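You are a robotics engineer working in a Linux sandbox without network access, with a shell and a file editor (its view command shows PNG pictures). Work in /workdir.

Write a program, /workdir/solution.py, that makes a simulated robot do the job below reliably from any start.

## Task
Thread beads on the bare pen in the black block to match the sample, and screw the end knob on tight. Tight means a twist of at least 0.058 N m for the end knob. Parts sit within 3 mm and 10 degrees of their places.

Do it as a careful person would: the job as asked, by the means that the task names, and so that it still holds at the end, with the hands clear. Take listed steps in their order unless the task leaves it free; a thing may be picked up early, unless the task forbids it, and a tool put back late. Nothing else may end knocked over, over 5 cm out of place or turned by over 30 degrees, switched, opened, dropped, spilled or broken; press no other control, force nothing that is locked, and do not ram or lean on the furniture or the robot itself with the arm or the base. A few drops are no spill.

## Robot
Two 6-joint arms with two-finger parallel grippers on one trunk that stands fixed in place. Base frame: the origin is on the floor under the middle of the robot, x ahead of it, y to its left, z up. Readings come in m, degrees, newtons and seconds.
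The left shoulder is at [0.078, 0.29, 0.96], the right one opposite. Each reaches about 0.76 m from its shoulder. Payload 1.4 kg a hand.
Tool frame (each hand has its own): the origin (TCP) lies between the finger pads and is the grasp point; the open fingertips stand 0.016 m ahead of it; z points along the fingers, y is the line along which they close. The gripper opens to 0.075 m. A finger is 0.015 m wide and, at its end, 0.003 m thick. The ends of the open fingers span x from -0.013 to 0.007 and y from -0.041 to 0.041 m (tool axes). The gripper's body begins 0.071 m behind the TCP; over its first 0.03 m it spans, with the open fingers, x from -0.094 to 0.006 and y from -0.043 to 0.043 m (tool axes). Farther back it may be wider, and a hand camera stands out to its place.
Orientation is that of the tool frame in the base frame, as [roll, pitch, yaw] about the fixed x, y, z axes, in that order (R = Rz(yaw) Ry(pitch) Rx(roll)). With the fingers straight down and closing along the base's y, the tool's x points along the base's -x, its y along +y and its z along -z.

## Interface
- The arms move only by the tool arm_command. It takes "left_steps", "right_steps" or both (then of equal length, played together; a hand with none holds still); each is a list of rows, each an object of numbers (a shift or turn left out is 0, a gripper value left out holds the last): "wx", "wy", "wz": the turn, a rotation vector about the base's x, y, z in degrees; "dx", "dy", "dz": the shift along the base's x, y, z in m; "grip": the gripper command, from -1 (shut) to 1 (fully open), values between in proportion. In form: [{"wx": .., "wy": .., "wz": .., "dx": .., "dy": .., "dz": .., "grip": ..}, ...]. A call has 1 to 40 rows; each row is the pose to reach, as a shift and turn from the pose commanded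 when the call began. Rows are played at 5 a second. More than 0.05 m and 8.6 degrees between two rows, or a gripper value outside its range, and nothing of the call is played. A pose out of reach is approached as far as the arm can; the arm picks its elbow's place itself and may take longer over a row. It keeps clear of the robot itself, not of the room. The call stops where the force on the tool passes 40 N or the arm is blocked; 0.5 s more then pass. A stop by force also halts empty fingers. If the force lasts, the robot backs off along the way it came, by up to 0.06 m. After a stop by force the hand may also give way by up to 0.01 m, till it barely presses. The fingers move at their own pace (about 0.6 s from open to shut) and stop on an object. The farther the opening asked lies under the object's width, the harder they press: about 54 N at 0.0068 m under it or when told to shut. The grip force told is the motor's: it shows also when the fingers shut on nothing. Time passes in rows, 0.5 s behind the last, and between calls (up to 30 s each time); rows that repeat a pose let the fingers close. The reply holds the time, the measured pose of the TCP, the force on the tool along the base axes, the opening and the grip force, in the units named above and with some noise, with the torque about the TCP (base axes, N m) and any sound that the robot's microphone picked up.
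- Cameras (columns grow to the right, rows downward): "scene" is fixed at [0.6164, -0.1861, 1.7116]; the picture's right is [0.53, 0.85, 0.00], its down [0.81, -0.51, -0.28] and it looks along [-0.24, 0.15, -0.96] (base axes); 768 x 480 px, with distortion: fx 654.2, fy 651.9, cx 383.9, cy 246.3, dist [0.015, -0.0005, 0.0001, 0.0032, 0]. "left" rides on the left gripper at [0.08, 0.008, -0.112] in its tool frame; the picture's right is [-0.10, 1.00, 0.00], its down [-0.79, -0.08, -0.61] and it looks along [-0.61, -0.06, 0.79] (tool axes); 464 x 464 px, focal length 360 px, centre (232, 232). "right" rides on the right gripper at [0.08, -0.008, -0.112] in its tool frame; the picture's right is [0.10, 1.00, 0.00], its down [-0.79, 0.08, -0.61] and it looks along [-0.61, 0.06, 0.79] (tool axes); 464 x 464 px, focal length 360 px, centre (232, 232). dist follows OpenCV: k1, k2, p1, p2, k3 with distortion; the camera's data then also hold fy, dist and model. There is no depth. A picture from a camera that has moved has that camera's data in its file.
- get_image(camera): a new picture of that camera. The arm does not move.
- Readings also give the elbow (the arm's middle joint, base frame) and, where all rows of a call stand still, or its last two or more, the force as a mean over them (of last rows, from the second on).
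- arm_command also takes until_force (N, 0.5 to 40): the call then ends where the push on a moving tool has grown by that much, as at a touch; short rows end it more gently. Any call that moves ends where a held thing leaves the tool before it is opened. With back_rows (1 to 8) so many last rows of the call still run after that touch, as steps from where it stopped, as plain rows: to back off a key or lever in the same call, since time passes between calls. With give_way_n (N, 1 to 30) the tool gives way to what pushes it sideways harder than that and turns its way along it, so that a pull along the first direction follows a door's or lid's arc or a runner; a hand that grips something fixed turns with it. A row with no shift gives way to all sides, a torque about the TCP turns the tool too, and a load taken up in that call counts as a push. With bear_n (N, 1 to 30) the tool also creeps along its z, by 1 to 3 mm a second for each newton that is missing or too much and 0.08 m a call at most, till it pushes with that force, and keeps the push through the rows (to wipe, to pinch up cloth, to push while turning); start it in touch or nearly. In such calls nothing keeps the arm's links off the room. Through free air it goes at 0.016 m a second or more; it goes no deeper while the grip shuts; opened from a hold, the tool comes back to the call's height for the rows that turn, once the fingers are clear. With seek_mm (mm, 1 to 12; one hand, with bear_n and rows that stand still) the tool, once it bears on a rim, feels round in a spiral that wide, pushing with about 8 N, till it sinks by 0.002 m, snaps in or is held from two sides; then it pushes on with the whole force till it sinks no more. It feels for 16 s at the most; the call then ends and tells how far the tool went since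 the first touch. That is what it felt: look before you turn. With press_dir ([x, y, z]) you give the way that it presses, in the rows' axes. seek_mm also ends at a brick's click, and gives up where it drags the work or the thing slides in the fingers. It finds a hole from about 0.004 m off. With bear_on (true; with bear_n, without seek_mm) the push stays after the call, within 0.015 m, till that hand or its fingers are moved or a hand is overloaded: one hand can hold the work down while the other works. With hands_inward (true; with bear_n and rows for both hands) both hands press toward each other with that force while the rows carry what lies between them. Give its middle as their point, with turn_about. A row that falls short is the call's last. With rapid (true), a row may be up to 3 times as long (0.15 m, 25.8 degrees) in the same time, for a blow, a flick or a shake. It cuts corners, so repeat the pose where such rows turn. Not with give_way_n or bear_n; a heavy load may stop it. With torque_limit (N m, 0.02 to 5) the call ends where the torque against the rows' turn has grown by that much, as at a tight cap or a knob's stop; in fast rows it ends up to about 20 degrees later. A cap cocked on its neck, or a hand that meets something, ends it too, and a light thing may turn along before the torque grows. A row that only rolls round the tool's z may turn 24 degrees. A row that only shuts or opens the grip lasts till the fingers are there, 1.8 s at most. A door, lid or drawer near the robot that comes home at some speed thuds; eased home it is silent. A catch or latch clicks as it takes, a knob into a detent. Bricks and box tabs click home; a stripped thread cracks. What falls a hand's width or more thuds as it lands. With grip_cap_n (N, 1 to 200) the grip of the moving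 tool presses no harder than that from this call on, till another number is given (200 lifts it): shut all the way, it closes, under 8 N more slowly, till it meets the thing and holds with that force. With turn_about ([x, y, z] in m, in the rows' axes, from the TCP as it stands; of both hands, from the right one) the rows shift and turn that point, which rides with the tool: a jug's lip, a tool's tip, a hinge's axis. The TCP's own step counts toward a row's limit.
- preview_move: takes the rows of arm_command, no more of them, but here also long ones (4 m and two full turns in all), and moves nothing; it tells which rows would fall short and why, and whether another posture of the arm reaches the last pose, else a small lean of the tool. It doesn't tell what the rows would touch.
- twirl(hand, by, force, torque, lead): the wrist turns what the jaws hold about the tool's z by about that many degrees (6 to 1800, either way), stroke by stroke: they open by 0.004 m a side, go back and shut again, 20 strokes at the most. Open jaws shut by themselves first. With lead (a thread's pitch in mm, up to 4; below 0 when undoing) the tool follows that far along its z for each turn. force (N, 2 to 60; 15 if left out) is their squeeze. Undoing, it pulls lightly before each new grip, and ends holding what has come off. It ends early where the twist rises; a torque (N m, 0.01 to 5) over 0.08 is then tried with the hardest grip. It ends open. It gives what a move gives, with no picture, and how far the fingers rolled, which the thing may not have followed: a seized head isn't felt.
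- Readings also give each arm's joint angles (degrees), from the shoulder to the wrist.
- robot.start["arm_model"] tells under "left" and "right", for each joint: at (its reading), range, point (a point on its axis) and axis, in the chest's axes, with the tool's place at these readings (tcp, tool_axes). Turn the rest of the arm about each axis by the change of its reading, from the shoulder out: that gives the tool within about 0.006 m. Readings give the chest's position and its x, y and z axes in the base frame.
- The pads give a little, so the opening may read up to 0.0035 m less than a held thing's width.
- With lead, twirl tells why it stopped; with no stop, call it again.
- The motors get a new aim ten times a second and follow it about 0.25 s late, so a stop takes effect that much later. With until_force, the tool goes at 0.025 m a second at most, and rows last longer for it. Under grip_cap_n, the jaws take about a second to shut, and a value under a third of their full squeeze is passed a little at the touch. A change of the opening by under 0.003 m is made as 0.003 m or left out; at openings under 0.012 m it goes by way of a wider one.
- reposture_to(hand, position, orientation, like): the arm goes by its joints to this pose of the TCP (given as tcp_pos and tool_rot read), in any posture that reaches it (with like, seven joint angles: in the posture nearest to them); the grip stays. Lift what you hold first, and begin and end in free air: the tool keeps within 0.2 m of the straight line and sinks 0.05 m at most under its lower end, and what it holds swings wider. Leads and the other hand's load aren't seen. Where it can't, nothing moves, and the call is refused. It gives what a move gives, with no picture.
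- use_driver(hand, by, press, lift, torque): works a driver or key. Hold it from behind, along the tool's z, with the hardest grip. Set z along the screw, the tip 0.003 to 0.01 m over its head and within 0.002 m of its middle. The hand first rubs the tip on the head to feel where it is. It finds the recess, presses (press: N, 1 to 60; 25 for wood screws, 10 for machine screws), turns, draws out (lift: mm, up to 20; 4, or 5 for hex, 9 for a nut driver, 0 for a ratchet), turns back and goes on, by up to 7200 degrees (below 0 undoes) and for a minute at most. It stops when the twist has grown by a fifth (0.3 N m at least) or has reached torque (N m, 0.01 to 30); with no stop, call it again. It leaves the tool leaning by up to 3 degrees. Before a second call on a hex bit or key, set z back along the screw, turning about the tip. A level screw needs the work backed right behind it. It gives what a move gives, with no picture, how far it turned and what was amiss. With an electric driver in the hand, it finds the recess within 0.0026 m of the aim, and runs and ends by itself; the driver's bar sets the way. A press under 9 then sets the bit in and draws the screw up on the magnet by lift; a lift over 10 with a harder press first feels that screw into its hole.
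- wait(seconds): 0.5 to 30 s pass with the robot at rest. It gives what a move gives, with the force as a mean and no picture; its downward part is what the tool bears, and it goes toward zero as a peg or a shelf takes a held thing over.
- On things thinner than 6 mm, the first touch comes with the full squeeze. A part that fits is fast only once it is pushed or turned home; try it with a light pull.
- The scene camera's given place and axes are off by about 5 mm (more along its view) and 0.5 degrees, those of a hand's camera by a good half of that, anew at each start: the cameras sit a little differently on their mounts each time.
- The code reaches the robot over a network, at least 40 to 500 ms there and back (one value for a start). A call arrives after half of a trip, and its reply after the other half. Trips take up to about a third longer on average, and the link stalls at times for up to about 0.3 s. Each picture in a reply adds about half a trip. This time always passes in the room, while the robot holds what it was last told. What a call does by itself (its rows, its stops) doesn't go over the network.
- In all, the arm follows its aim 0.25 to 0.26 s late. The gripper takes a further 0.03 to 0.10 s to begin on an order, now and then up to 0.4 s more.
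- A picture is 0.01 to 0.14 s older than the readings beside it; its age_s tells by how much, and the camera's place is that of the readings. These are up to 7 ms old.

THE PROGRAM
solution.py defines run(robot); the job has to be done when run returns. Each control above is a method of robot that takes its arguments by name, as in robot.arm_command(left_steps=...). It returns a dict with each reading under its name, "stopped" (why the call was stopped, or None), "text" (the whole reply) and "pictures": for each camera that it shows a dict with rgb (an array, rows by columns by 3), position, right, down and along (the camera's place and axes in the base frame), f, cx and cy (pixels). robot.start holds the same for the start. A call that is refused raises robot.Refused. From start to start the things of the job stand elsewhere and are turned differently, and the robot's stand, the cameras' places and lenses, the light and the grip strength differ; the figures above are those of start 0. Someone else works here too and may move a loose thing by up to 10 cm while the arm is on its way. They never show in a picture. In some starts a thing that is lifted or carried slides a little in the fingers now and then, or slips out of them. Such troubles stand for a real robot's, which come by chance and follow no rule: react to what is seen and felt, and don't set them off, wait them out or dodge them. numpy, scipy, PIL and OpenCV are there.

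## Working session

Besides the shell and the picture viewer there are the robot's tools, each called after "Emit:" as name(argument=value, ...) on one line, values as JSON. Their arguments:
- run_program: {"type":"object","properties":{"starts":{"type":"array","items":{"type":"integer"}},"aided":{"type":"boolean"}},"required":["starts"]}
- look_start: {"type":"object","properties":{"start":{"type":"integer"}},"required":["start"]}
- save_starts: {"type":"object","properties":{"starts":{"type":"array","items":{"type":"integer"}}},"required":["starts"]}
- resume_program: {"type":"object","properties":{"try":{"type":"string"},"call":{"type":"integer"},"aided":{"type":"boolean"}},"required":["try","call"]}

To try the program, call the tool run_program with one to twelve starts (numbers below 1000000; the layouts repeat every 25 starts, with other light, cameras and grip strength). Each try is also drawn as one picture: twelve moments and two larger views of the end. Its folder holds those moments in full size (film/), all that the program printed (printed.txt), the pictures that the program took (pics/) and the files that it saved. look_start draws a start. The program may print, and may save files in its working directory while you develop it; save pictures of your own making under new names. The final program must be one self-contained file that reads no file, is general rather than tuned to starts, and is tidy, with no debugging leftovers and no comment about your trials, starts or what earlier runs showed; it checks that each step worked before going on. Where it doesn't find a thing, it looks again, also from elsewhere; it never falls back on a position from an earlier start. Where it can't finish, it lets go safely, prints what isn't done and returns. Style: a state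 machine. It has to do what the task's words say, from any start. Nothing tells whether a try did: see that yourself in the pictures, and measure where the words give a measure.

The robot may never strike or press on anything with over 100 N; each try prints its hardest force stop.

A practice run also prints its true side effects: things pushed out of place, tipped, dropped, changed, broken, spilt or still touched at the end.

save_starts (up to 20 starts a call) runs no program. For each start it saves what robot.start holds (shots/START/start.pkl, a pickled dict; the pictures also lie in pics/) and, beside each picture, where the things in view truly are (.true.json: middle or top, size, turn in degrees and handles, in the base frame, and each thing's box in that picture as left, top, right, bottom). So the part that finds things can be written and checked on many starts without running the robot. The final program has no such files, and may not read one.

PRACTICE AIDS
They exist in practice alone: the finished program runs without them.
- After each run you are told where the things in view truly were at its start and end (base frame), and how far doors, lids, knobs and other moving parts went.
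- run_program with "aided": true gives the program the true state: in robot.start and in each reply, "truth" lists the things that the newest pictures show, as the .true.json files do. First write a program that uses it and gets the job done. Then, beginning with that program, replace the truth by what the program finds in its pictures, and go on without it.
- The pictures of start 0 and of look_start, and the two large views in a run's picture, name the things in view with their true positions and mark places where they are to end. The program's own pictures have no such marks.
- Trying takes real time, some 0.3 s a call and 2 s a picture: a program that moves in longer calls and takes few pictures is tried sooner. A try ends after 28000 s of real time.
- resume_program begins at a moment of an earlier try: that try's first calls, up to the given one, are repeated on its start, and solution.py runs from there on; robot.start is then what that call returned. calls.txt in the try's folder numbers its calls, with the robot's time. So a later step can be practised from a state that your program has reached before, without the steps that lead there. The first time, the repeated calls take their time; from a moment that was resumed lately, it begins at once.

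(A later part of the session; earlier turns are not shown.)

```bash
cd /workdir; cat src/a_head* src/b_arm* src/c_rig*
```

```text
"""Thread beads on the bare pen to match the sample, and screw the end knob on tight.

Both hand cameras first survey the table, which also calibrates the arms. Each part is then
picked under its hand's camera and lined up over the rod while the other hand watches from the
side. The knob is screwed on by swinging the hand about the rod until the wrist feels it tight.

Lengths are in metres and angles in radians. A "read" pose is what the motors report; every
other pose is a true one, in a frame whose table top lies at TABLE.
"""
from collections import Counter, namedtuple
from itertools import product

import cv2
import numpy as np
from scipy.spatial.transform import Rotation

MM, DEG = 1e-3, np.pi / 180
UP = np.array([0.0, 0.0, 1.0])
TABLE = 0.74
CRUISE = TABLE + 0.21                      # fingertip height that clears the pen and the sample
BOARD, BLOCK = 10 * MM, 48 * MM            # the heights of a pin board and of a pen's block
COLLAR, TIP = TABLE + 80 * MM, TABLE + 158 * MM    # where the pen's rod begins and ends
ROD = 1.5 * MM                             # its radius
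TIGHT = 0.058                              # N m
OPEN, AJAR = 75 * MM, 34 * MM              # gripper openings
CORNER = np.array([5, 0, 16]) * MM         # between the fingertips' corners on the camera's side, tool frame
HEEL = np.array([-6, 0, 16]) * MM          # and between their other corners


class Trouble(Exception):
    """A step did not work out."""


# ---------------------------------------------------------------- geometry

class Pose(namedtuple("Pose", "p R")):
    """A position and its axes (columns)."""

    def at(self, local):
        return self.p + np.asarray(local) @ self.R.T

    def local(self, point):
        return (np.asarray(point) - self.p) @ self.R

    def moved(self, shift):
        return Pose(self.p + shift, self.R)

    def times(self, other):
        return Pose(self.at(other.p), self.R @ other.R)

    def inverse(self):
        return Pose(-self.p @ self.R, self.R.T)


def norm(v):
    return np.linalg.norm(v, axis=-1)


def unit(v):
    return v / np.linalg.norm(v, axis=-1, keepdims=True)


def flat(v):
    return v * np.array([1.0, 1.0, 0.0])


def wrap(angle, period=2 * np.pi):
    return (angle + period / 2) % period - period / 2


def skew(v):
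    return np.array([[0, -v[2], v[1]], [v[2], 0, -v[0]], [-v[1], v[0], 0]])


def turn(vector):
    return cv2.Rodrigues(np.asarray(vector, float))[0]


def turn_between(start, end):
    return Rotation.from_matrix(end @ start.T).as_rotvec()


def damped(matrix, wanted, damping):
    return np.linalg.solve(matrix.T @ matrix + damping * np.eye(matrix.shape[1]), matrix.T @ wanted)


def heading(azimuth):
    return np.array([np.cos(azimuth), np.sin(azimuth), 0.0])


def azimuth_of(v):
    return np.arctan2(v[1], v[0])


def hand_pose(point, azimuth, tilt, offset=CORNER, roll=0.0):
    """The pose that puts `offset` (tool frame) at `point`, fingers leaning toward `azimuth`."""
    axes = turn(UP * azimuth) @ turn([0, np.pi - tilt, 0]) @ turn(UP * roll)
    return Pose(point - axes @ offset, axes)


# ---------------------------------------------------------------- arms

# Balls (x, y, z, radius in the tool frame) that cover the hand; a finger's y counts from its pad.
FINGER_BALLS = np.array([[3, 1.5, 14, 2], [-5, 1.5, 14, 2], [1, 3, 4, 3.5], [-9, 3, 4, 3.5],
                         [0, 5, -8, 5], [-15, 5, -8, 5], [-2, 8, -24, 8], [-23, 8, -24, 8],
                         [-7, 14, -50, 14], [-38, 14, -50, 14]]) * MM
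BODY_BALLS = np.array([*product((-9, -32, -56, -79), (-28, 0, 28), [-86], [18]), (-44, 0, -130, 35),
                       (-44, 0, -175, 35), (20, 0, -135, 10), (50, 0, -127, 10)]) * MM
CAMERA_BALLS = np.array([*product((-10.5, 10.5), (-10.5, 10.5), (-22, -3), [3]), (0, 0, -12, 13)]) * MM   # its own frame
FINGER_END = np.array([*product((-6, 5.5), (0, 2), [16.5]), *product((-21, 2.5), (0, 8.5), [-4])]) * MM
FINGERS = 2 * len(FINGER_BALLS)
HAND = FINGERS + len(BODY_BALLS) + len(CAMERA_BALLS)
GAZE = np.array([-0.375, 0, 0.927])        # the middle of a hand camera's free view, tool frame


class Arm:
    """One arm: its kinematics, its calibration and its latest readings."""

    JOINTS = [0, 1, 3, 4, 5, 6]
    SQUARE = np.array([0, 0, 90, 90, 90, 0]) * DEG       # upper arm up, forearm level, hand down
    STRAIGHT = 15 * DEG                                  # the elbow of the stretched arm
    DRAG = np.array([0.3, 0.63, 0.6, 0.42, 0.35, 0.42]) * DEG       # a joint trails its aim by this
    PLAY = -np.array([0.17, 0.03, 0.01, 0.02, 0.07, 0.04]) * DEG    # and a link its motor by this
    # Calibration: joint offsets, sag per N m, base shift, base tilt, camera turn.
    EXPECTED = np.r_[np.zeros(6), np.array([0, 0.06, 0, 0.4, 1, 1]) * DEG, np.zeros(8)]
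    SPREAD = np.r_[np.array([1, 1, 1, 3, 3, 3, 0.001, 0.06, 0.04, 0.15, 0.4, 0.5]) * DEG,
                   np.array([15, 8, 8]) * MM, np.array([0.5, 1, 0.3, 0.3, 0.3]) * DEG]

    def __init__(self, name, start):
        model, chest = start["arm_model"][name], np.array(start["chest position"])
        self.name = name
        self.inward = -1 if name == "left" else 1
        self.rest = np.radians(model["at"])[self.JOINTS]
        self.limits = np.radians(model["range"])[self.JOINTS]
        self.pivots = np.array(model["point"])[self.JOINTS] + chest
        self.axes = unit(np.array(model["axis"])[self.JOINTS])
        self.tool = Pose(model["tcp"] + chest, turn(turn_between(np.eye(3), np.transpose(model["tool_axes"]))))
        pivots, _, tool = self.chain(self.SQUARE)
        wrist = np.r_[pivots[5, :2], pivots[4, 2]]
        self.base = pivots[0]
        self.links = np.diff(np.vstack([pivots[:4], wrist])[:, [2, 0]], axis=0) @ [1, 1j]
        self.wrist = tool.local(wrist)
        self.errors = self.EXPECTED.copy()
        self.q, self.sense = self.rest, np.zeros(6)
        self.update(start)
        self.aim, self.landed = self.q, False
        self.table_colour = None
        self.given_mount = self.read.inverse().times(given_camera(start["pictures"][name]))
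        self.tips = self.given_mount.local(CORNER)         # the fingertips, in the camera's frame

    def update(self, reply, aims=()):
        """Take new readings; the aims on the way there tell on which side each joint's play lies."""
        axes = Rotation.from_euler("xyz", reply[self.name + "_tool_rot"], degrees=True).as_matrix()
        self.read = Pose(np.array(reply[self.name + "_tcp_pos"]), axes)
        self.width, self.twist = reply[self.name + "_gripper_width"], reply[self.name + "_ft_torque"][2]
        q = self.joints(self.read)
        if q is None or q[2] < self.STRAIGHT + 5 * DEG:
            q = np.radians(reply[self.name + "_joint angles"])[self.JOINTS]
        for aim, slack in [(aim, 2 * self.DRAG) for aim in aims] + [(q, 0)]:
            dragged = np.clip(self.q, aim - slack, aim + slack)
            self.q, self.sense = dragged, np.clip(self.sense + (dragged - self.q) / (0.17 * DEG), -1, 1)

    def chain(self, q):
        """The joints' pivots and axes and the tool's pose at joint angles q."""
        frame, pivots, axes = Pose(np.zeros(3), np.eye(3)), [], []
        for pivot, axis, angle in zip(self.pivots, self.axes, q - self.rest):
            pivots.append(frame.at(pivot))
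            axes.append(frame.R @ axis)
            step = turn(axis * angle)
            frame = frame.times(Pose(pivot - step @ pivot, step))
        return np.array(pivots), np.array(axes), frame.times(self.tool)

    def joints(self, pose):
        """The joint angles of a read pose, or None if the arm cannot stretch to it."""
        wrist = pose.at(self.wrist) - self.base
        yaw = azimuth_of(wrist)
        axes = turn(-UP * yaw) @ pose.R * [-1, 1, -1]
        pitch, swing, roll = Rotation.from_matrix(axes).as_euler("YXZ")
        shoulder, upper, fore, drop = self.links        # in the arm's plane: up + i * outward
        reach = wrist[2] + 1j * norm(wrist[:2]) - shoulder - drop * np.exp(1j * pitch)
        bend = (abs(reach) ** 2 - abs(upper) ** 2 - abs(fore) ** 2) / (2 * abs(upper) * abs(fore))
        if abs(bend) > 1:
            return None
        elbow = np.arccos(bend) - np.angle(fore / upper)
        lift = np.angle(reach / (upper + fore * np.exp(1j * elbow)))
        side = self.inward
        return self.SQUARE + wrap(np.array([side * yaw, lift, elbow, pitch - lift - elbow, -side * swing, -side * roll]))

    def gravity(self, q):
        """The weight's torque on each joint."""
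        pivots, axes, tool = self.chain(q)
        centres = np.array([(pivots[1] + pivots[2]) / 2, (pivots[2] + pivots[3]) / 2,
                            pivots[4], pivots[5], tool.at([-0.04, 0, -0.1])])
        weights = np.triu(np.tile([13.7, 9.8, 4.4, 3.9, 6.9], (6, 1)), -1)
        return np.einsum("jk,jki,ji->j", weights, np.cross(UP, centres - pivots[:, None]), axes)

    def deflection(self, load):
        return self.errors[:6] + self.errors[6:12] * load

    def footing(self):
        tilt = turn(np.r_[self.errors[15:17], 0])
        return Pose(self.base - tilt @ self.base + self.errors[12:15], tilt)

    def mount(self):
        """The camera's true pose in the tool frame."""
        axes = turn(self.errors[17:20]) @ self.given_mount.R
        return Pose(CORNER - axes @ self.tips, axes)

    def true_pose(self, q, sense=0, read=None):
        """Where the tool truly is at joint readings q; a read pose adds its finer digits."""
        pose = self.footing().times(self.chain(q + self.deflection(self.gravity(q)) + self.PLAY * sense)[2])
        return pose if read is None else pose.times(self.chain(q)[2].inverse().times(read))

    @property
    def pose(self):
        return self.true_pose(self.q, self.sense, self.read)

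    def twists(self, view):
        """How each calibration error shifts (rows 0-2) and turns (rows 3-5) a view's camera."""
        pivots, axes, _ = self.chain(view.q)
        eye = view.camera.p
        joints = np.c_[np.cross(axes, eye - pivots), axes].T
        tilt = np.r_[-skew(eye - self.base), np.eye(3)][:, :2]
        mount = np.r_[-skew(eye - view.tool.at(CORNER)), np.eye(3)] @ view.tool.R
        return np.c_[joints, joints * self.gravity(view.q), np.eye(6, 3), tilt, mount]

    def solve(self, pose, spare=4 * DEG):
        """The joint readings that give a true pose, or None if it is not well within reach."""
        q = self.joints(self.footing().inverse().times(pose))
        if q is None:
            return None
        q = q - self.deflection(self.gravity(q))
        inside = np.all((q > self.limits[:, 0] + spare) & (q < self.limits[:, 1] - spare))
        return q if inside and q[2] > self.STRAIGHT + 5 * DEG + spare else None

    def change(self, shift):
        """The change of the joints that shifts the tool a little."""
        start, q = self.chain(self.q)[2], self.q
        for _ in range(3):
            pivots, axes, tool = self.chain(q)
            miss = np.r_[start.p + shift - tool.p, turn_between(tool.R, start.R)]
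            q = q + damped(np.c_[np.cross(axes, tool.p - pivots), axes].T, miss, 2e-4)
        return q - self.q

    def run_up(self, q):
        """A change that moves every joint but the last, and lifts the fingertips straight up."""
        pivots, axes, tool = self.chain(q)
        levers, wrist = np.cross(axes, tool.at(CORNER) - pivots).T, np.array([-3, 3.7, 0]) * DEG
        return np.r_[damped(levers[:, :3], 22 * MM * UP - levers[:, 3:] @ wrist, 5e-4), wrist]

    def fall(self, offset):
        """How a point of the tool moves per radian of the shoulder."""
        return (self.true_pose(self.q + 0.01 * np.eye(6)[1]).at(offset) - self.true_pose(self.q).at(offset)) / 0.01

    def crossing(self, offset, height):
        """Where a point of the tool passes a height if only the shoulder turns."""
        point, fall = self.pose.at(offset), self.fall(offset)
        return point + fall * (height - point[2]) / fall[2]

    def balls(self, q, width):
        """Balls (x, y, z, radius) that cover the arm, the fingers first."""
        pivots, axes, tool = self.chain(q + self.deflection(self.gravity(q)))
        finger = FINGER_BALLS + [0, width / 2, 0, 0]
        camera = np.c_[self.given_mount.at(CAMERA_BALLS[:, :3]), CAMERA_BALLS[:, 3]]
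        hand = np.vstack([finger, finger * [1, -1, 1, 1], BODY_BALLS, camera])
        centres = np.vstack([tool.at(hand[:, :3]), tool.at(self.wrist) - 0.07 * axes[4],
                             np.linspace(pivots[3], pivots[2], 7), np.linspace(pivots[2], pivots[1], 6)[1:]])
        return np.c_[self.footing().at(centres), np.r_[hand[:, 3], np.full(len(centres) - len(hand), 0.04)]]

    def bearing(self, point):
        return azimuth_of(point - self.base)

    def distance(self, point):
        return norm(flat(point - self.base))

    def home(self, bearing=-5 * DEG):
        """A high pose near the shoulder; bearings count toward the other arm."""
        azimuth = bearing * self.inward
        return hand_pose(flat(self.base) + 0.22 * heading(azimuth) + (CRUISE + 0.06) * UP, azimuth, 15 * DEG)

    def perch(self, bearing):
        """A pose so high that the other arm can work under it."""
        azimuth = bearing * self.inward
        return hand_pose(flat(self.base) + 0.38 * heading(azimuth) + (TABLE + 0.56) * UP, azimuth, 70 * DEG)

    def facing(self, target, azimuth, tilt, distance):
        """A pose whose camera sees a target from a distance, just past the fingertips."""
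        return hand_pose(target, azimuth, tilt, offset=self.given_mount.p + distance * GAZE)


def given_camera(picture):
    return Pose(np.array(picture["position"]), np.c_[picture["right"], picture["down"], picture["along"]])


class Rig:
    """Moves the two arms and takes their pictures."""

    LEVERS = np.array([0.76, 0.76, 0.55, 0.3, 0.2, 0.02])    # bounds on the TCP's way per radian
    EASINGS = sorted(product(np.arange(0, 0.12, 0.003), np.arange(0, 45, 4) * DEG), key=lambda e: e[0] + 0.3 * e[1])

    def __init__(self, robot):
        self.robot = robot
        self.arms = [Arm(name, robot.start) for name in ("left", "right")]
        self.ground = Ground()
        self.towers = []                # balls that cover the pen and the sample

    def anchor(self, arm):
        """Command the arm to where it stands, so that its aim is known exactly."""
        orientation = Rotation.from_matrix(arm.read.R).as_euler("xyz", degrees=True)
        reply = self.robot.reposture_to(hand=arm.name, position=arm.read.p.tolist(), orientation=orientation.tolist(),
                                        like=np.insert(arm.q / DEG, 2, 0).tolist())
        arm.aim = arm.q
        arm.update(reply)

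    def other(self, arm):
        return self.arms[arm is self.arms[0]]

    def look(self, arm):
        return View(arm, self.robot.get_image(camera=arm.name)["pictures"][arm.name])

    def steps(self, start, path):
        """A joint path, divided so finely that each step makes one row."""
        steps = []
        for end in path:
            way = abs(end - start)
            count = int(max(way @ self.LEVERS / 0.048, way.sum() / (8.4 * DEG))) + 1
            steps += list(np.linspace(start, end, count + 1)[1:])
            start = end
        return steps

    def move(self, arm, path, opening=None, **options):
        """Lead the arm's aim along a joint path and let it come to rest."""
        steps, arm.landed = self.steps(arm.aim, [*path, path[-1]]), False
        while steps:
            batch, steps = steps[:40], steps[40:]
            start, rows = arm.chain(arm.aim)[2], []
            for q in batch:
                tool = arm.chain(q)[2]
                values = np.r_[tool.p - start.p, turn_between(start.R, tool.R) / DEG]
                rows.append(dict(zip(("dx", "dy", "dz", "wx", "wy", "wz"), values.tolist())))
                if opening is not None:
                    rows[-1]["grip"] = float(np.clip(2 * opening / OPEN - 1, -1, 1))
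            reply = self.robot.arm_command(**{arm.name + "_steps": rows}, **options)
            arm.update(reply, batch)
            self.other(arm).update(reply)
            arm.aim = batch[-1]
            if reply["stopped"] or "out of reach" in reply["text"] or norm(tool.p - arm.read.p) > 0.04:
                raise Trouble(f"the {arm.name} arm stopped: {reply['stopped'] or 'it fell short'}")

    def grip(self, arm, opening, force=200):
        self.move(arm, [arm.aim] * 2, opening, grip_cap_n=force)

    def follow(self, arm, path, opening=None):
        """Take the joints themselves along a path, aiming ahead of it by their drag."""
        steps = np.array([arm.q] + self.steps(arm.q, path))
        lead, aims = np.clip(arm.aim - arm.q, -arm.DRAG, arm.DRAG), []
        for step, change in zip(steps[1:], np.diff(steps, axis=0)):
            lead = np.clip(lead + 4 * change, -arm.DRAG, arm.DRAG)
            aims.append(step + lead)
        self.move(arm, aims, opening)

    def joints(self, arm, pose):
        q = arm.solve(pose, 0)
        if q is None:
            raise Trouble(f"a move is out of the {arm.name} arm's reach")
        return q

    def line(self, arm, start, end):
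        """Joint angles along the straight way between two true poses."""
        swing = turn_between(start.R, end.R)
        count = int(max(norm(end.p - start.p) / 0.02, norm(swing) / (6 * DEG))) + 1
        return [self.joints(arm, Pose(start.p + part * (end.p - start.p), turn(part * swing) @ start.R))
                for part in np.arange(1, count + 1) / count]

    def climb(self, arm, pose):
        """Joint angles from a true pose up to cruising height; the hand draws back or leans as it must."""
        height, outward, path = max(0, CRUISE - pose.at(CORNER)[2]), heading(arm.bearing(pose.p)), []
        back, axis = outward * np.sign(0.3 - arm.distance(pose.p)), np.cross(outward, UP)
        for lift in np.linspace(0, height, int(height / 0.02) + 2):
            ways = (arm.solve(Pose(pose.p + lift * UP + shift * back, turn(lean * axis) @ pose.R), 2 * DEG * (lift > 0))
                    for shift, lean in self.EASINGS)
            path.append(next((q for q in ways if q is not None), None))
            if path[-1] is None:
                raise Trouble(f"a move is out of the {arm.name} arm's reach")
        return path

    def can_descend(self, arm, pose, opening):
        """Whether the hand can come down to a true pose past everything that stands."""
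        try:
            return all(self.ground.room(arm.balls(q, opening), self.towers) > 0 for q in self.climb(arm, pose)[2:])
        except Trouble:
            return False

    def rise(self, arm):
        if arm.pose.at(CORNER)[2] < CRUISE - 5 * MM:
            self.follow(arm, self.climb(arm, arm.pose)[1:])

    def gap(self, arm, q, width, other_q=None):
        """The room between this arm at q and the other one."""
        other = self.other(arm)
        return gap_between(arm.balls(q, width), other.balls(other.q if other_q is None else other_q, other.width))

    def travel(self, arm, goal, opening=None):
        """Go up, across and down to a true pose, clear of the other arm."""
        rise, fall = self.climb(arm, arm.pose)[1:], self.climb(arm, goal)[::-1]
        for via in [[]] + [[arm.solve(arm.home(bearing * DEG))] for bearing in (-5, 25)]:
            across = self.steps(rise[-1], via + fall[:1])
            rooms = [min(self.gap(arm, q, arm.width) - 0.012, self.ground.room(arm.balls(q, arm.width), self.towers))
                     for q in rise[-1:] + across]
            if min(rooms) > min(0, rooms[0] - 2 * MM):
                return self.follow(arm, rise + across + fall[1:], opening)
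        raise Trouble(f"the {arm.name} arm has no free way")

    def land(self, arm, offset, point, level, height):
        """Stop a point of the tool at a place, within a level and a height tolerance if it can.

        Friction makes small steps uneven, so each try comes in briskly from above.
        """
        aim = arm.q + arm.change(point - arm.pose.at(offset))
        run_up = arm.run_up(aim)
        aim += arm.aim - arm.q if arm.landed else -np.sign(run_up) * arm.DRAG
        for attempt in range(7):
            if aim[2] < arm.STRAIGHT:
                raise Trouble(f"a place is out of the {arm.name} arm's reach")
            self.move(arm, [aim + part * run_up for part in (1, 1, 2 / 3, 1 / 3, 0)])
            arm.landed, arm.sense = True, -np.sign(run_up)
            miss = point - arm.pose.at(offset)
            note("    land", miss * 1e3, (point - arm.crossing(offset, point[2])) * 1e3)
            if norm(point - arm.crossing(offset, point[2])) < level and abs(miss[2]) < height:
                break
            aim = aim + arm.change(miss) * (0.5 if attempt else 0.8)

    def hover(self, arm, offset, point, height, tolerance):
        """Stop at a height over a place, so that sinking leads to it."""
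        fall = arm.fall(offset)
        self.land(arm, offset, point + height * fall / fall[2], tolerance, 2.5 * MM)

    def dip(self, arm, angle):
        """Turn the shoulder alone downward; its drag grows with the arm's reach."""
        drag = (0.3 + 1.15 * arm.distance(arm.pose.p)) * DEG
        self.move(arm, [arm.q + np.eye(6)[1] * part * (drag + angle) for part in (0.3, 0.5, 0.7, 0.85, 1)])

    def sink(self, arm, offset, height):
        """Lower a point of the tool to a height, on the line that the shoulder gives it."""
        self.dip(arm, (height - arm.pose.at(offset)[2]) / arm.fall(offset)[2])

    def touch_down(self, arm):
        """Sink until the fingertips rest lightly on what is under them, and return its height."""
        def lowest():
            return arm.pose.at([CORNER, HEEL])[:, 2].min() - abs(arm.pose.R[2, 1]) * arm.width / 2

        for _ in range(7):
            shoulder, height = arm.q[1], lowest()
            self.dip(arm, 0.8 * DEG)
            note("    touch %.2f %.1f" % ((arm.q[1] - shoulder) / DEG, lowest() * 1e3), DEV['calls'][-1][2][arm.name + '_contact_force'])
            if arm.q[1] - shoulder < 0.25 * DEG or height - lowest() < 0.5 * MM:
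                return lowest()
        raise Trouble("the fingertips do not meet the table")

    def parking(self, arm):
        """The pose in which an arm waits, clear of the walls."""
        perches = (arm.perch(bearing) for bearing in np.radians([-10, 0, 10, 20]))
        return next((pose for pose in perches if self.ground.room(arm.balls(arm.solve(pose), OPEN)) > 0.04), arm.home())

    def park(self, arm):
        pose = self.parking(arm)
        if norm(arm.pose.p - pose.p) > 0.03:
            self.travel(arm, pose)


def gap_between(first, second):
    return np.min(norm(first[:, None, :3] - second[:, :3]) - first[:, None, 3] - second[:, 3])
```

```bash
cd /workdir; cat src/d_view* src/e_cal* src/f_ground*
```

```text
# ---------------------------------------------------------------- pictures

class View:
    """A hand camera's picture, in colours relative to the table's green."""

    def __init__(self, arm, picture):
        self.arm, self.q, self.sense = arm, arm.q, arm.sense
        self.read = Pose(arm.read.p, given_camera(picture).R @ arm.given_mount.R.T)
        self.rgb, self.focus = picture["rgb"], picture["f"]
        self.centre = np.array([picture["cx"], picture["cy"]]) - 0.5
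        self.smooth = smooth = cv2.GaussianBlur(self.rgb.astype(np.float32), (0, 0), 0.6) + 1
        hsv = cv2.cvtColor(self.rgb, cv2.COLOR_RGB2HSV)
        green = cv2.inRange(hsv, (36, 30, 60), (80, 150, 255)) > 0
        if green.sum() > 4000 or arm.table_colour is None:
            arm.table_colour = np.median(smooth[green] if green.any() else smooth[0], axis=0)
        self.smooth_table = arm.table_colour
        logs = np.log(smooth / arm.table_colour)
        self.colour = np.dstack([logs[..., 0] - logs[..., 1], logs[..., 2] - logs[..., 1], logs.mean(axis=2)])
        self.table = np.float32((norm(self.colour[..., :2]) < 0.11) & (self.colour[..., 2] > -1.2))
        self.place()

    def place(self):
        self.tool = self.arm.true_pose(self.q, self.sense, self.read)
        self.camera = self.tool.times(self.arm.mount())

    def changed(self, earlier, point):
        """How surely each pixel differs from an earlier picture, matched to this one round a point."""
        pixels = np.dstack(np.indices(self.table.shape)[::-1]) - self.project(point)
        ratio = np.log(self.smooth / np.maximum(sample(earlier.smooth, pixels + earlier.project(point)), 1))
        return np.clip(norm(ratio - np.median(ratio[norm(pixels) < 25], axis=0)) / 0.06 - 1, 0, 1)

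    def mask(self, kind):
        return np.float32(kind.likeness(self.colour))

    def standing(self):
        """How surely each pixel shows something else than the table or a board, lit or in shadow."""
        return np.float32(np.clip(norm(self.colour[..., :2]) / 0.08 - 1, 0, 1) * (1 - WOOD.likeness(self.colour)))

    def project(self, points):
        seen = self.camera.local(points)
        return self.focus * seen[..., :2] / np.maximum(seen[..., 2:], 1e-3) + self.centre

    def pixels(self, length, point):
        """How large a length shows at a point."""
        return length * self.focus / norm(point - self.camera.p)

    def ray(self, pixel):
        slope = (np.asarray(pixel) - self.centre) / self.focus
        return unit(np.concatenate([slope, np.ones_like(slope[..., :1])], axis=-1)) @ self.camera.R.T

    def on_plane(self, pixel, point):
        """Where a pixel's ray meets the upright plane through a point that faces the camera."""
        ray, facing = self.ray(pixel), flat(point - self.camera.p)
        return self.camera.p + ray * (facing @ facing) / (ray @ facing)

    def across(self, point):
        """The level direction that runs across the line of sight to a point."""
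        return unit(np.cross(UP, point - self.camera.p))

    def at_height(self, pixel, height):
        ray = self.ray(pixel)
        return self.camera.p + ray * (height - self.camera.p[2]) / np.minimum(ray[..., 2:], -1e-3)


def sample(image, pixels):
    """The image's values at (rows of) pixels; zero outside it."""
    return cv2.remap(image, pixels.astype(np.float32), None, cv2.INTER_LINEAR)


class Kind:
    """A kind of part: its profile (radius, height about its middle, in mm) and its colour."""

    def __init__(self, name, profile, colour, spread, darkest=-1.6, floors=(0, BOARD)):
        self.name, self.colour, self.spread, self.darkest = name, np.array(colour), np.array(spread), darkest
        self.radius, self.half = np.max(profile, axis=0) * MM
        self.profile = np.array(profile) * MM
        self.levels = TABLE + np.array(floors) + self.half      # where its middle can be at rest
        self.points = np.vstack([radius * heading(a) + height * UP for radius, height in profile
                                 for a in np.arange(24) * np.pi / 12]) * MM

    def oddness(self, colour):
        """How many spreads a hue lies off the kind's own."""
        return norm((colour[..., :2] - self.colour[:2]) / self.spread)

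    def likeness(self, colour):
        near = np.clip(2.5 - 2 * self.oddness(colour), 0, 1)
        return near * np.clip(0.5 + 3 * (colour[..., 2] - self.darkest), 0, 1)


def ball(radius, half):
    return [(np.sqrt(radius ** 2 - z ** 2), z) for z in np.linspace(-half, half, 9)]


ROUND, FACETED = ball(8.4, 7), [(5.7, -5), (8.5, -1.3), (8.5, 1.3), (5.7, 5)]
BEADS = [Kind("gold", [(5, -4), (6.9, -2.5), (6.9, 2.5), (5, 4)], (0.36, -0.75, -0.3), (0.24, 0.33)),
         Kind("purple", ROUND, (0.53, 0.85, -0.4), (0.3, 0.42)),
         Kind("white", FACETED, (0.19, 0.10, 0.35), (0.10, 0.11), -0.45),
         Kind("pink", ball(10.8, 8.5), (0.80, 0.45, 0), (0.3, 0.2)),
         Kind("teal", ROUND, (-0.85, 0.13, -0.45), (0.5, 0.22)),
         Kind("blue", FACETED, (-0.22, 0.76, -0.45), (0.3, 0.38)),
         Kind("yellow", ROUND, (0.38, -1.35, -0.25), (0.25, 0.7))]
KNOB = Kind("knob", [(7, -7.5), (7, 1), (6.4, 1.1), (5.9, 3.5), (4.5, 5.6), (2.4, 7), (0, 7.5)],
            (0.13, 0.10, 0), (0.17, 0.07), -0.9)
BARREL = Kind("barrel", [(6.5, -14), (6.5, 14)], (1.2, 0.72, -0.3), (0.48, 0.4), -2.2, [BLOCK])
WOOD = Kind("wood", [(0, 0)], (0.44, -0.3, 0), (0.14, 0.12))
PARTS = BEADS + [KNOB]


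def silhouette(view, points, count=64):
    """Evenly spaced pixels on the outline of a convex thing, and their outward normals."""
    hull = cv2.convexHull(view.project(points).astype(np.float32))[:, 0]
    hull = np.vstack([hull, hull[0]])
    along = np.r_[0, np.cumsum(norm(np.diff(hull, axis=0)))]
    marks = np.linspace(0, along[-1], count, endpoint=False)
    rim = np.c_[np.interp(marks, along, hull[:, 0]), np.interp(marks, along, hull[:, 1])]
    tangents = unit(np.roll(rim, -1, axis=0) - np.roll(rim, 1, axis=0))
    return rim, tangents[:, ::-1] * [1, -1]


Fit = namedtuple("Fit", "pixel share")


def fit_outline(view, rim, normals, reach, mask, pull=0):
    """Shift an outline by up to `reach` pixels onto the edges round a mask; `pull` favours small shifts.

    Returns the shift and the share of the outline that was seen.
    """
    step = 0.2
    offsets = np.arange(-1.5 * reach - 4, 1.5 * reach + 4, step)
    strips = rim[:, None] + normals[:, None] * offsets[:, None]

    def beside(image, pixels):
        return sample(image, strips + normals[:, None] * pixels)

    def best_shift(score, around, span):
        shifts = around + span * np.dstack(np.meshgrid(*[np.linspace(-1, 1, 21)] * 2)).reshape(-1, 2)
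        places = np.dstack(np.broadcast_arrays((shifts @ normals.T - offsets[0]) / step, np.arange(len(rim))))
        values = sample(score, places)
        best = np.argmax(values.mean(axis=1) - pull * (norm(shifts - around) / span) ** 2)
        return shifts[best], values[best]

    outer, inner = beside(view.smooth, 0.7), beside(view.smooth, -0.7)
    edge = norm(outer - inner) / (0.05 * norm(outer + inner + view.smooth_table))
    depths = np.array([0.7, 1.5, 2.5]) * np.clip(np.ptp(rim[:, 0]) / 28, 1, 2)
    inside, outside = [np.mean([beside(np.float32(mask), side * depth) for depth in depths], axis=0) for side in (-1, 1)]
    outside = np.maximum(outside, 0)
    score = 0.6 * np.maximum(inside, 0) * edge / (1 + edge) + 0.4 * (inside - outside)
    shift, values = best_shift(score, np.zeros(2), reach)
    window = np.ones((1, round(3 / step)))
    crest = (edge / (0.3 + cv2.dilate(edge, window))) ** 2
    shift, _ = best_shift(crest * cv2.dilate(np.maximum(inside - outside, 0), window), shift, 2.5)
    return Fit(shift, np.mean(values > 0.15))


def trace(view, kind, centre, reach, mask=None):
    """Find the pixel of a part's middle within `reach` pixels of where `centre` shows.

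    The mask tells how much each pixel may belong to the part; by default its colour does.
    """
    rim, normals = silhouette(view, centre + kind.points)
    if kind is BARREL:                  # beads may hide its top
        shows = normals @ unit(view.project(centre + MM * UP) - view.project(centre)) < 0.5
        rim, normals = rim[shows], normals[shows]
    fit = fit_outline(view, rim, normals, reach, view.mask(kind) if mask is None else mask)
    return fit._replace(pixel=view.project(centre) + fit.pixel)


def beyond(pixels, rim):
    """Which pixels lie outside an outline."""
    return np.array([cv2.pointPolygonTest(np.float32(rim), pixel, True) < -1 for pixel in pixels.tolist()])


def find_held(view, plate, arm, kind, part):
    """How far from `part` a view shows what the other arm holds: the fingers first, then the part in them.

    The plate is the same view without the hand.
    """
    fingers = [arm.pose.at((FINGER_END + [0, arm.width / 2, 0]) * [1, side, 1]) for side in (-1, 1)]
    fingers.sort(key=lambda finger: norm(finger[0] - view.camera.p))
    (near, out_near), (far, out_far), (rim, out) = [silhouette(view, points) for points in (*fingers, part + kind.points)]
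    onward = unit(view.project(arm.pose.at(CORNER)) - view.project(arm.pose.at([-5 * MM, 0, 0])))
    normals = np.vstack([out_near, out_far])
    shows = np.r_[beyond(near, far), beyond(far, near) & beyond(far, rim)] & (normals @ onward > -0.5)
    face = np.median(sample(view.colour, (0.7 * near.mean(axis=0) + 0.3 * near)[None])[0], axis=0)
    new, odd = view.changed(plate, part - 15 * MM * UP), view.colour - face
    dark = new * np.clip(1.8 - 4 * odd[..., 2], 0, 1) * np.clip(3 - 10 * norm(odd[..., :2]), 0, 1)
    hand = fit_outline(view, np.vstack([near, far])[shows], normals[shows], view.pixels(6 * MM, part), dark)
    like, shows = view.mask(kind), beyond(rim, near)
    mask = like * new - 0.5 * (1 - like) * (1 - new)
    fit = fit_outline(view, rim[shows] + hand.pixel, out[shows], view.pixels(4 * MM, part), mask, 0.25)
    note("  ", view.id, "part", 1e3 * (view.on_plane(view.project(part) + hand.pixel, part) - part), 1e3 * (view.on_plane(view.project(part) + fit.pixel, part) - part), "%.2f %.2f" % (hand.share, fit.share))
    if hand.share + fit.share < 0.7:
        raise Trouble(f"the {view.arm.name} camera does not show the {kind.name} in the fingers")
    return view.on_plane(view.project(part) + hand.pixel + fit.pixel, part) - part


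Sighting = namedtuple("Sighting", "view kind pixel share colour wood")


def examine(view, kind, centre, reach, mask):
    """Fit a standing part's outline, and take the colours inside and around it."""
    pixel, share = trace(view, kind, centre, reach, mask)
    rim = silhouette(view, centre + kind.points)[0] - view.project(centre)
    rings = sample(view.colour, pixel + np.multiply.outer([0.3, 0.45, 0.6, 1.6], rim))
    colour = np.median(rings[:3], axis=(0, 1)) - [0, 0, np.percentile(rings[3, :, 2], 65)]
    return Sighting(view, kind, pixel, share, colour, WOOD.likeness(rings[3]).mean())


def spot(views, kind):
    """Whatever in some views looks like a standing part of one kind."""
    found = []
    for view in views:
        mask = view.mask(kind)
        _, _, stats, middles = cv2.connectedComponentsWithStats(np.uint8(cv2.GaussianBlur(mask, (0, 0), 1.2) > 0.35))
        for label in np.flatnonzero(stats[1:, 4] >= 12) + 1:
            centre = view.at_height(middles[label], kind.levels[0])
            if not 0.06 < norm(centre - view.camera.p) < 0.9:
                continue
            rim = silhouette(view, centre + kind.points)[0]
            area, size = cv2.contourArea(rim.astype(np.float32)), np.ptp(rim, axis=0)
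            if 0.2 < stats[label, 4] / area < 1.8 and np.all(stats[label, 2:4] <= 1.35 * size + 3):
                found.append(examine(view, kind, centre, 2 + 0.2 * size.max(), mask))
    return [each for each in found if each.share > 0.35]


def looks_like(kind, colour, share):
    nearest = min(PARTS, key=lambda each: norm((colour - each.colour) * [1, 1, 0.5]))
    return kind is BARREL or (nearest is kind and kind.oddness(colour) < 0.85 and (share > 0.7 or kind is KNOB))


class Thing:
    """A part that was found: its kind and the place of its middle."""

    def __init__(self, kind, place, sightings=()):
        self.kind, self.place, self.sightings = kind, place, sightings
        self.raised = place[2] > kind.levels[0] + BOARD / 2


def gather(sightings, kind, gate, least=3):
    """The things on which at least so many sightings of one kind agree within `gate` pixels."""
    things = []
    if len(sightings) < least:
        return things
    places = np.array([s.view.at_height(s.pixel, level) for level in kind.levels for s in sightings])
    votes = np.maximum(1 - np.transpose([norm(s.view.project(places) - s.pixel) / gate for s in sightings]) ** 2, 0)
    while True:
        best = votes.sum(axis=1).argmax()
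        members = np.flatnonzero(votes[best])
        if len(members) < least:
            return things
        votes[:, members] = 0
        agreed = [sightings[i] for i in members]
        if looks_like(kind, np.median([s.colour for s in agreed], axis=0), np.median([s.share for s in agreed])):
            on_table = np.median([s.wood for s in agreed]) < 0.2
            things.append(Thing(kind, meet(agreed, kind.levels[0] if on_table else places[best, 2]), agreed))


def meet(sightings, height, slack=0.01 * MM):
    """The point within about `slack` of a height that lies nearest to the sightings' rays."""
    weight = (0.1 * DEG / slack) ** 2
    normal, pull = np.diag([0, 0, weight]), weight * height * UP
    for s in sightings:
        ray, eye = s.view.ray(s.pixel), s.view.camera.p
        across = (np.eye(3) - np.outer(ray, ray)) / norm(s.view.at_height(s.pixel, height) - eye) ** 2
        normal, pull = normal + across, pull + across @ eye
    return np.linalg.solve(normal, pull)


def seen_empty(views, place):
    """In how many views there is only table at a place."""
    return sum(sample(view.table, view.project(place)[None, None]).item() > 0.9 for view in views)


def take_stock(views):
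    """All the things that the views agree on, the best seen first, one to a place."""
    found = [thing for kind in PARTS + [BARREL]
             for thing in gather(spot(views, kind), kind, 3.5 if kind in BEADS else 6)]
    things = []
    for thing in sorted(found, key=lambda each: -sum(s.share for s in each.sightings)):
        own = sum(all(norm(s.view.project(other.place) - s.pixel) > s.view.pixels(other.kind.radius, other.place)
                      for other in things) for s in thing.sightings)
        if (own > max(2, 2 * seen_empty(views, thing.place))
                and all(norm(flat(thing.place - other.place)) > (0.05 if other.kind is BARREL else 0.014)
                        for other in things)):
            things.append(thing)
    return things


def find_rod(views, foot, tip, lowest, reach):
    """How far across some like views the rod's tip lies from `tip`, and how clearly the rod shows."""
    side, offsets = views[0].across(tip), np.arange(-reach, reach, 0.1 * MM)
    heights = np.arange(max(lowest, tip[2] - 30 * MM), tip[2] - 1.5 * MM, 0.5 * MM)
    part = ((heights - foot[2]) / (tip[2] - foot[2]))[:, None, None]
    grid = foot + part * (tip - foot + offsets[:, None] * side)
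    flank = ROD + 2.2 / views[0].pixels(1, tip)
    scores = []
    for view in views:
        left, *inner, right = [sample(view.smooth, view.project(grid + way * side)) / norm(view.smooth_table)
                               for way in (-flank, *np.linspace(-ROD, ROD, 7), flank)]
        ridge = np.mean([np.minimum(np.minimum(norm(each - left), norm(each - right)), 0.15) for each in inner], axis=0)
        scores.append(np.mean(ridge - 0.3 * np.minimum(norm(left - right), 0.2), axis=0))
    score = np.mean(scores, axis=0)
    return offsets[score.argmax()], score.max()


def match(views, kind, centre):
    """How much the side of a threaded part that faces each view has the kind's colour."""
    heights = np.linspace(-0.7, 0.7, 6) * kind.half
    radii = np.interp(heights, kind.profile[:, 1], kind.profile[:, 0])
    scores = []
    for view in views:
        facing = np.array([heading(azimuth_of(view.camera.p - centre) + a) for a in np.linspace(-0.5, 0.5, 5)])
        points = centre + radii[:, None, None] * facing + heights[:, None, None] * UP
        scores.append(kind.likeness(sample(view.colour, view.project(points))).mean())
    return np.mean(scores)


def read_stack(views, barrel):
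    """The beads on a finished pen from the collar up, each with how well it matches."""
    length = round((TIP - COLLAR) / MM)
    scores = {(kind, foot): match(views, kind, flat(barrel) + (COLLAR + foot * MM + kind.half) * UP)
              for kind in BEADS for foot in range(-3, length)}
    stacks = []
    for start in range(-3, 4):
        best = {start: (0.0, [])}
        for foot in range(start, length):
            for kind in BEADS if foot in best else []:
                height, (total, stack) = round(2 * kind.half / MM), best[foot]
                if total + scores[kind, foot] * height > best.get(foot + height, (-1,))[0]:
                    best[foot + height] = (total + scores[kind, foot] * height, stack + [(kind, scores[kind, foot])])
        stacks += [(total / (top - start), stack) for top, (total, stack) in best.items()
                   if length - 11 <= top - start <= length - 3]
    return max(stacks, key=lambda each: each[0])[1]


# ---------------------------------------------------------------- calibration

def find_fingertips(arm, views):
    """Place the open fingertips, which stay dark in all of an arm's views, in its camera's frame."""
    zoom, reach = 4, 30
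    brightest = np.max([view.colour[..., 2] for view in views], axis=0)
    span = np.array([0, OPEN / 2 + 1.6 * MM, 0])
    rays = []
    for tip in (CORNER - span, CORNER + span):
        seen = arm.given_mount.local(tip)
        grid = np.dstack(np.meshgrid(*[np.arange(-reach, reach, 1 / zoom)] * 2))
        grid += views[0].focus * seen[:2] / seen[2] + views[0].centre
        patch = np.exp(sample(brightest, grid))
        dark = patch < np.mean(np.percentile(patch, [4, 70]))
        labels = cv2.connectedComponents(dark.astype(np.uint8))[1]
        finger = grid[labels == 1 + np.bincount(labels[-1], minlength=2)[1:].argmax()]
        if len(finger) < 100:
            raise Trouble(f"the {arm.name} camera does not show its fingertips")
        top = finger[:, 1].min()
        pixel = [finger[finger[:, 1] < top + 3, 0].mean(), top]
        rays.append(np.r_[(pixel - views[0].centre) / views[0].focus, 1])
    depths = np.linalg.lstsq(np.c_[-rays[0], rays[1]], 2 * span @ arm.given_mount.R, rcond=None)[0]
    arm.tips = depths @ rays / 2


def adjust(arms, points, slack, sightings, noise):
    """Fit the arms' errors and the points to sightings (view, point's number, pixel).

    The points stay within about `slack` (x, y, z each) of where they are given.
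    """
    views = {view for view, _, _ in sightings}
    count = len(Arm.SPREAD)
    expected = np.r_[np.tile(Arm.EXPECTED, len(arms)), points.ravel()]
    weights = np.r_[np.tile(Arm.SPREAD, len(arms)), slack.ravel()] ** -2.0
    state = np.r_[np.concatenate([arm.errors for arm in arms]), points.ravel()]
    first = count * len(arms)
    for _ in range(6):
        normal, pull = np.diag(weights), weights * (expected - state)
        twists = {view: view.arm.twists(view) for view in views}
        for view, number, pixel in sightings:
            own, place = count * arms.index(view.arm) + np.arange(count), first + 3 * number + np.arange(3)
            point = state[place]
            seen = view.camera.local(point)
            slope = view.focus / seen[2] * np.c_[np.eye(2), -seen[:2] / seen[2]] @ view.camera.R.T
            rows = np.c_[slope @ np.c_[-np.eye(3), skew(point - view.camera.p)] @ twists[view], slope]
            miss = pixel - view.project(point)
            weight = 1 / (noise ** 2 + miss @ miss / 4)
            columns = np.r_[own, place]
            normal[np.ix_(columns, columns)] += weight * rows.T @ rows
            pull[columns] += weight * rows.T @ miss
        state = state + np.linalg.solve(normal, pull)
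        for arm, errors in zip(arms, state[:first].reshape(-1, count)):
            arm.errors = errors.copy()
        for view in views:
            view.place()
    return state[first:].reshape(-1, 3)


def calibrate(arms, views):
    """Fit the arms to the sightings of beads, matching them ever more strictly."""
    sightings = {kind: spot(views, kind) for kind in BEADS}
    for gate, noise in ((45, 8), (15, 2), (7, 0.8), (4, 0.5)):
        things = [thing for kind in BEADS if gate < 10 or kind.name not in ("gold", "white")
                  for thing in gather(sightings[kind], kind, gate)[:2 if kind.name == "gold" else 1]]
        if len(things) < 3:
            raise Trouble("too few beads in view to calibrate the arms")
        wood = np.array([np.median([s.wood for s in thing.sightings]) for thing in things])
        places = [meet(thing.sightings, thing.kind.levels[int(share > 0.4)]) for thing, share in zip(things, wood)]
        slack = np.c_[np.full((len(things), 2), 0.1), np.where(abs(wood - 0.4) < 0.25, 6, 0.4) * MM]
        seen = [(s.view, number, s.pixel) for number, thing in enumerate(things) for s in thing.sightings]
        adjust(arms, np.array(places), slack, seen, noise)
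        for view in views:
            view.place()


# ---------------------------------------------------------------- obstacles

class Ground:
    """What stands on the table: the columns that no view saw through to its green."""

    CELL, ORIGIN, SIZE = 4 * MM, np.array([-0.2, -0.9]), (300, 450)
    TRUNK = np.array([[0.162, 0.45, 0.865], [0.06, 0.15, 2]])    # corners of the robot's plate and mast
    LEVELS = np.array([2, 36, 56, 90, 130, 175]) * MM           # heights that are tested
    TOPS = np.array([17, 50, 90, 130, 175, 300, np.inf]) * MM   # of what is left there; then the walls

    def __init__(self):
        self.cells = np.dstack(np.indices(self.SIZE)) * self.CELL + self.ORIGIN
        self.trunk, self.distances = self.TRUNK, None
        self.clear()

    def clear(self):
        self.free = np.zeros((len(self.LEVELS), *self.SIZE), bool)
        self.wood = np.zeros(self.SIZE)     # the views' votes for a board

    def over(self, height):
        return np.dstack([self.cells, np.full(self.SIZE, TABLE + height)])

    def index(self, points):
        return tuple(np.clip(np.rint((points[:, :2] - self.ORIGIN) / self.CELL), 0, np.subtract(self.SIZE, 1)).astype(int).T)

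    def carve(self, views, arms):
        """Add what some views show."""
        self.trunk = self.TRUNK + np.mean([arm.errors[12:15] for arm in arms], axis=0) * [1, 0, 1]
        for view in views:
            self.free |= [sample(view.table, view.project(self.over(height))) > 0.9 for height in self.LEVELS]
            self.wood += sample(2 * view.mask(WOOD) - 1, view.project(self.over(BOARD)))
        top = cv2.morphologyEx(np.uint8(self.free[0]), cv2.MORPH_OPEN, np.ones((7, 7)))
        _, labels, stats, _ = cv2.connectedComponentsWithStats(top)
        corners = np.argwhere(labels == 1 + stats[1:, 4].argmax())
        stand = np.vstack([(arm.base[:2] + 0.13 * heading(a)[:2] - self.ORIGIN) / self.CELL
                           for arm in arms for a in np.arange(8) * np.pi / 4])
        self.top, self.room_mask = self.hull(corners), self.hull(np.vstack([corners, stand]))
        inner = (cv2.erode(self.top, np.ones((7, 7))) > 0) & (self.cells[..., 0] > self.trunk[0, 0] + 0.02)
        self.solid = ~np.logical_or.accumulate(self.free) & inner
        self.solid[1:] = [cv2.morphologyEx(np.uint8(level), cv2.MORPH_OPEN, np.ones((5, 5))) for level in self.solid[1:]]

    def forget(self, pens, parts):
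        """Take out the pens above their blocks and the loose parts; balls stand for them instead."""
        for place in pens:
            self.solid[2:, norm(self.cells - place[:2]) < 0.1] = False
        for part in parts:
            self.solid[0, (norm(self.cells - part.place[:2]) < part.kind.radius + 12 * MM) & (self.wood <= 0)] = False

    def hull(self, cells):
        outline = cv2.convexHull(np.int32(cells[:, ::-1]))
        return cv2.fillConvexPoly(np.zeros(self.SIZE, np.uint8), outline, 1)

    def measure(self):
        layers = [*(~self.solid).astype(np.uint8), self.room_mask]
        self.distances = np.array([cv2.distanceTransform(layer, cv2.DIST_L2, 5) for layer in layers]) * self.CELL

    def clearances(self, balls):
        """The room between each ball (columns) and what stands up to each level (rows)."""
        i, j = self.index(balls)
        above = np.maximum(balls[:, 2] - TABLE - self.TOPS[:, None], 0)
        return np.hypot(self.distances[:, i, j], above) - balls[:, 3]

    def room(self, balls, others=(), lowest=0):
        """The least room between an arm's balls and the obstacles, `others` among them.

        The fingers may reach below level `lowest`.
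        """
        hand, body = balls[:HAND], balls[FINGERS:]
        outside = np.maximum(np.c_[hand[:, 0], abs(hand[:, 1]), hand[:, 2]] - self.trunk[:, None], 0)
        least = min(np.min(norm(outside) - hand[:, 3]) - 16 * MM, np.min(body[:, 2] - body[:, 3]) - TABLE)
        if self.distances is None:
            return least
        room = self.clearances(balls)
        room[-1, HAND + 4:] = np.inf
        room[:lowest, :FINGERS] = np.inf
        return min(least, room.min(), gap_between(balls, np.array(others)) if len(others) else np.inf)

    def bare(self, place, radius):
        """Whether the table's green was seen all round a place."""
        return self.free[0][self.index(place + radius * np.array([heading(angle) for angle in range(6)]))].all()

    def shows(self, eye, point, others):
        """Whether nothing higher than a board stands between a camera and a point."""
        line = np.c_[np.linspace(point, eye, 12)[2:], np.full(10, 5 * MM)]
        return self.clearances(line)[1:].min() > 0 and gap_between(line, np.array(others)) > 0
```

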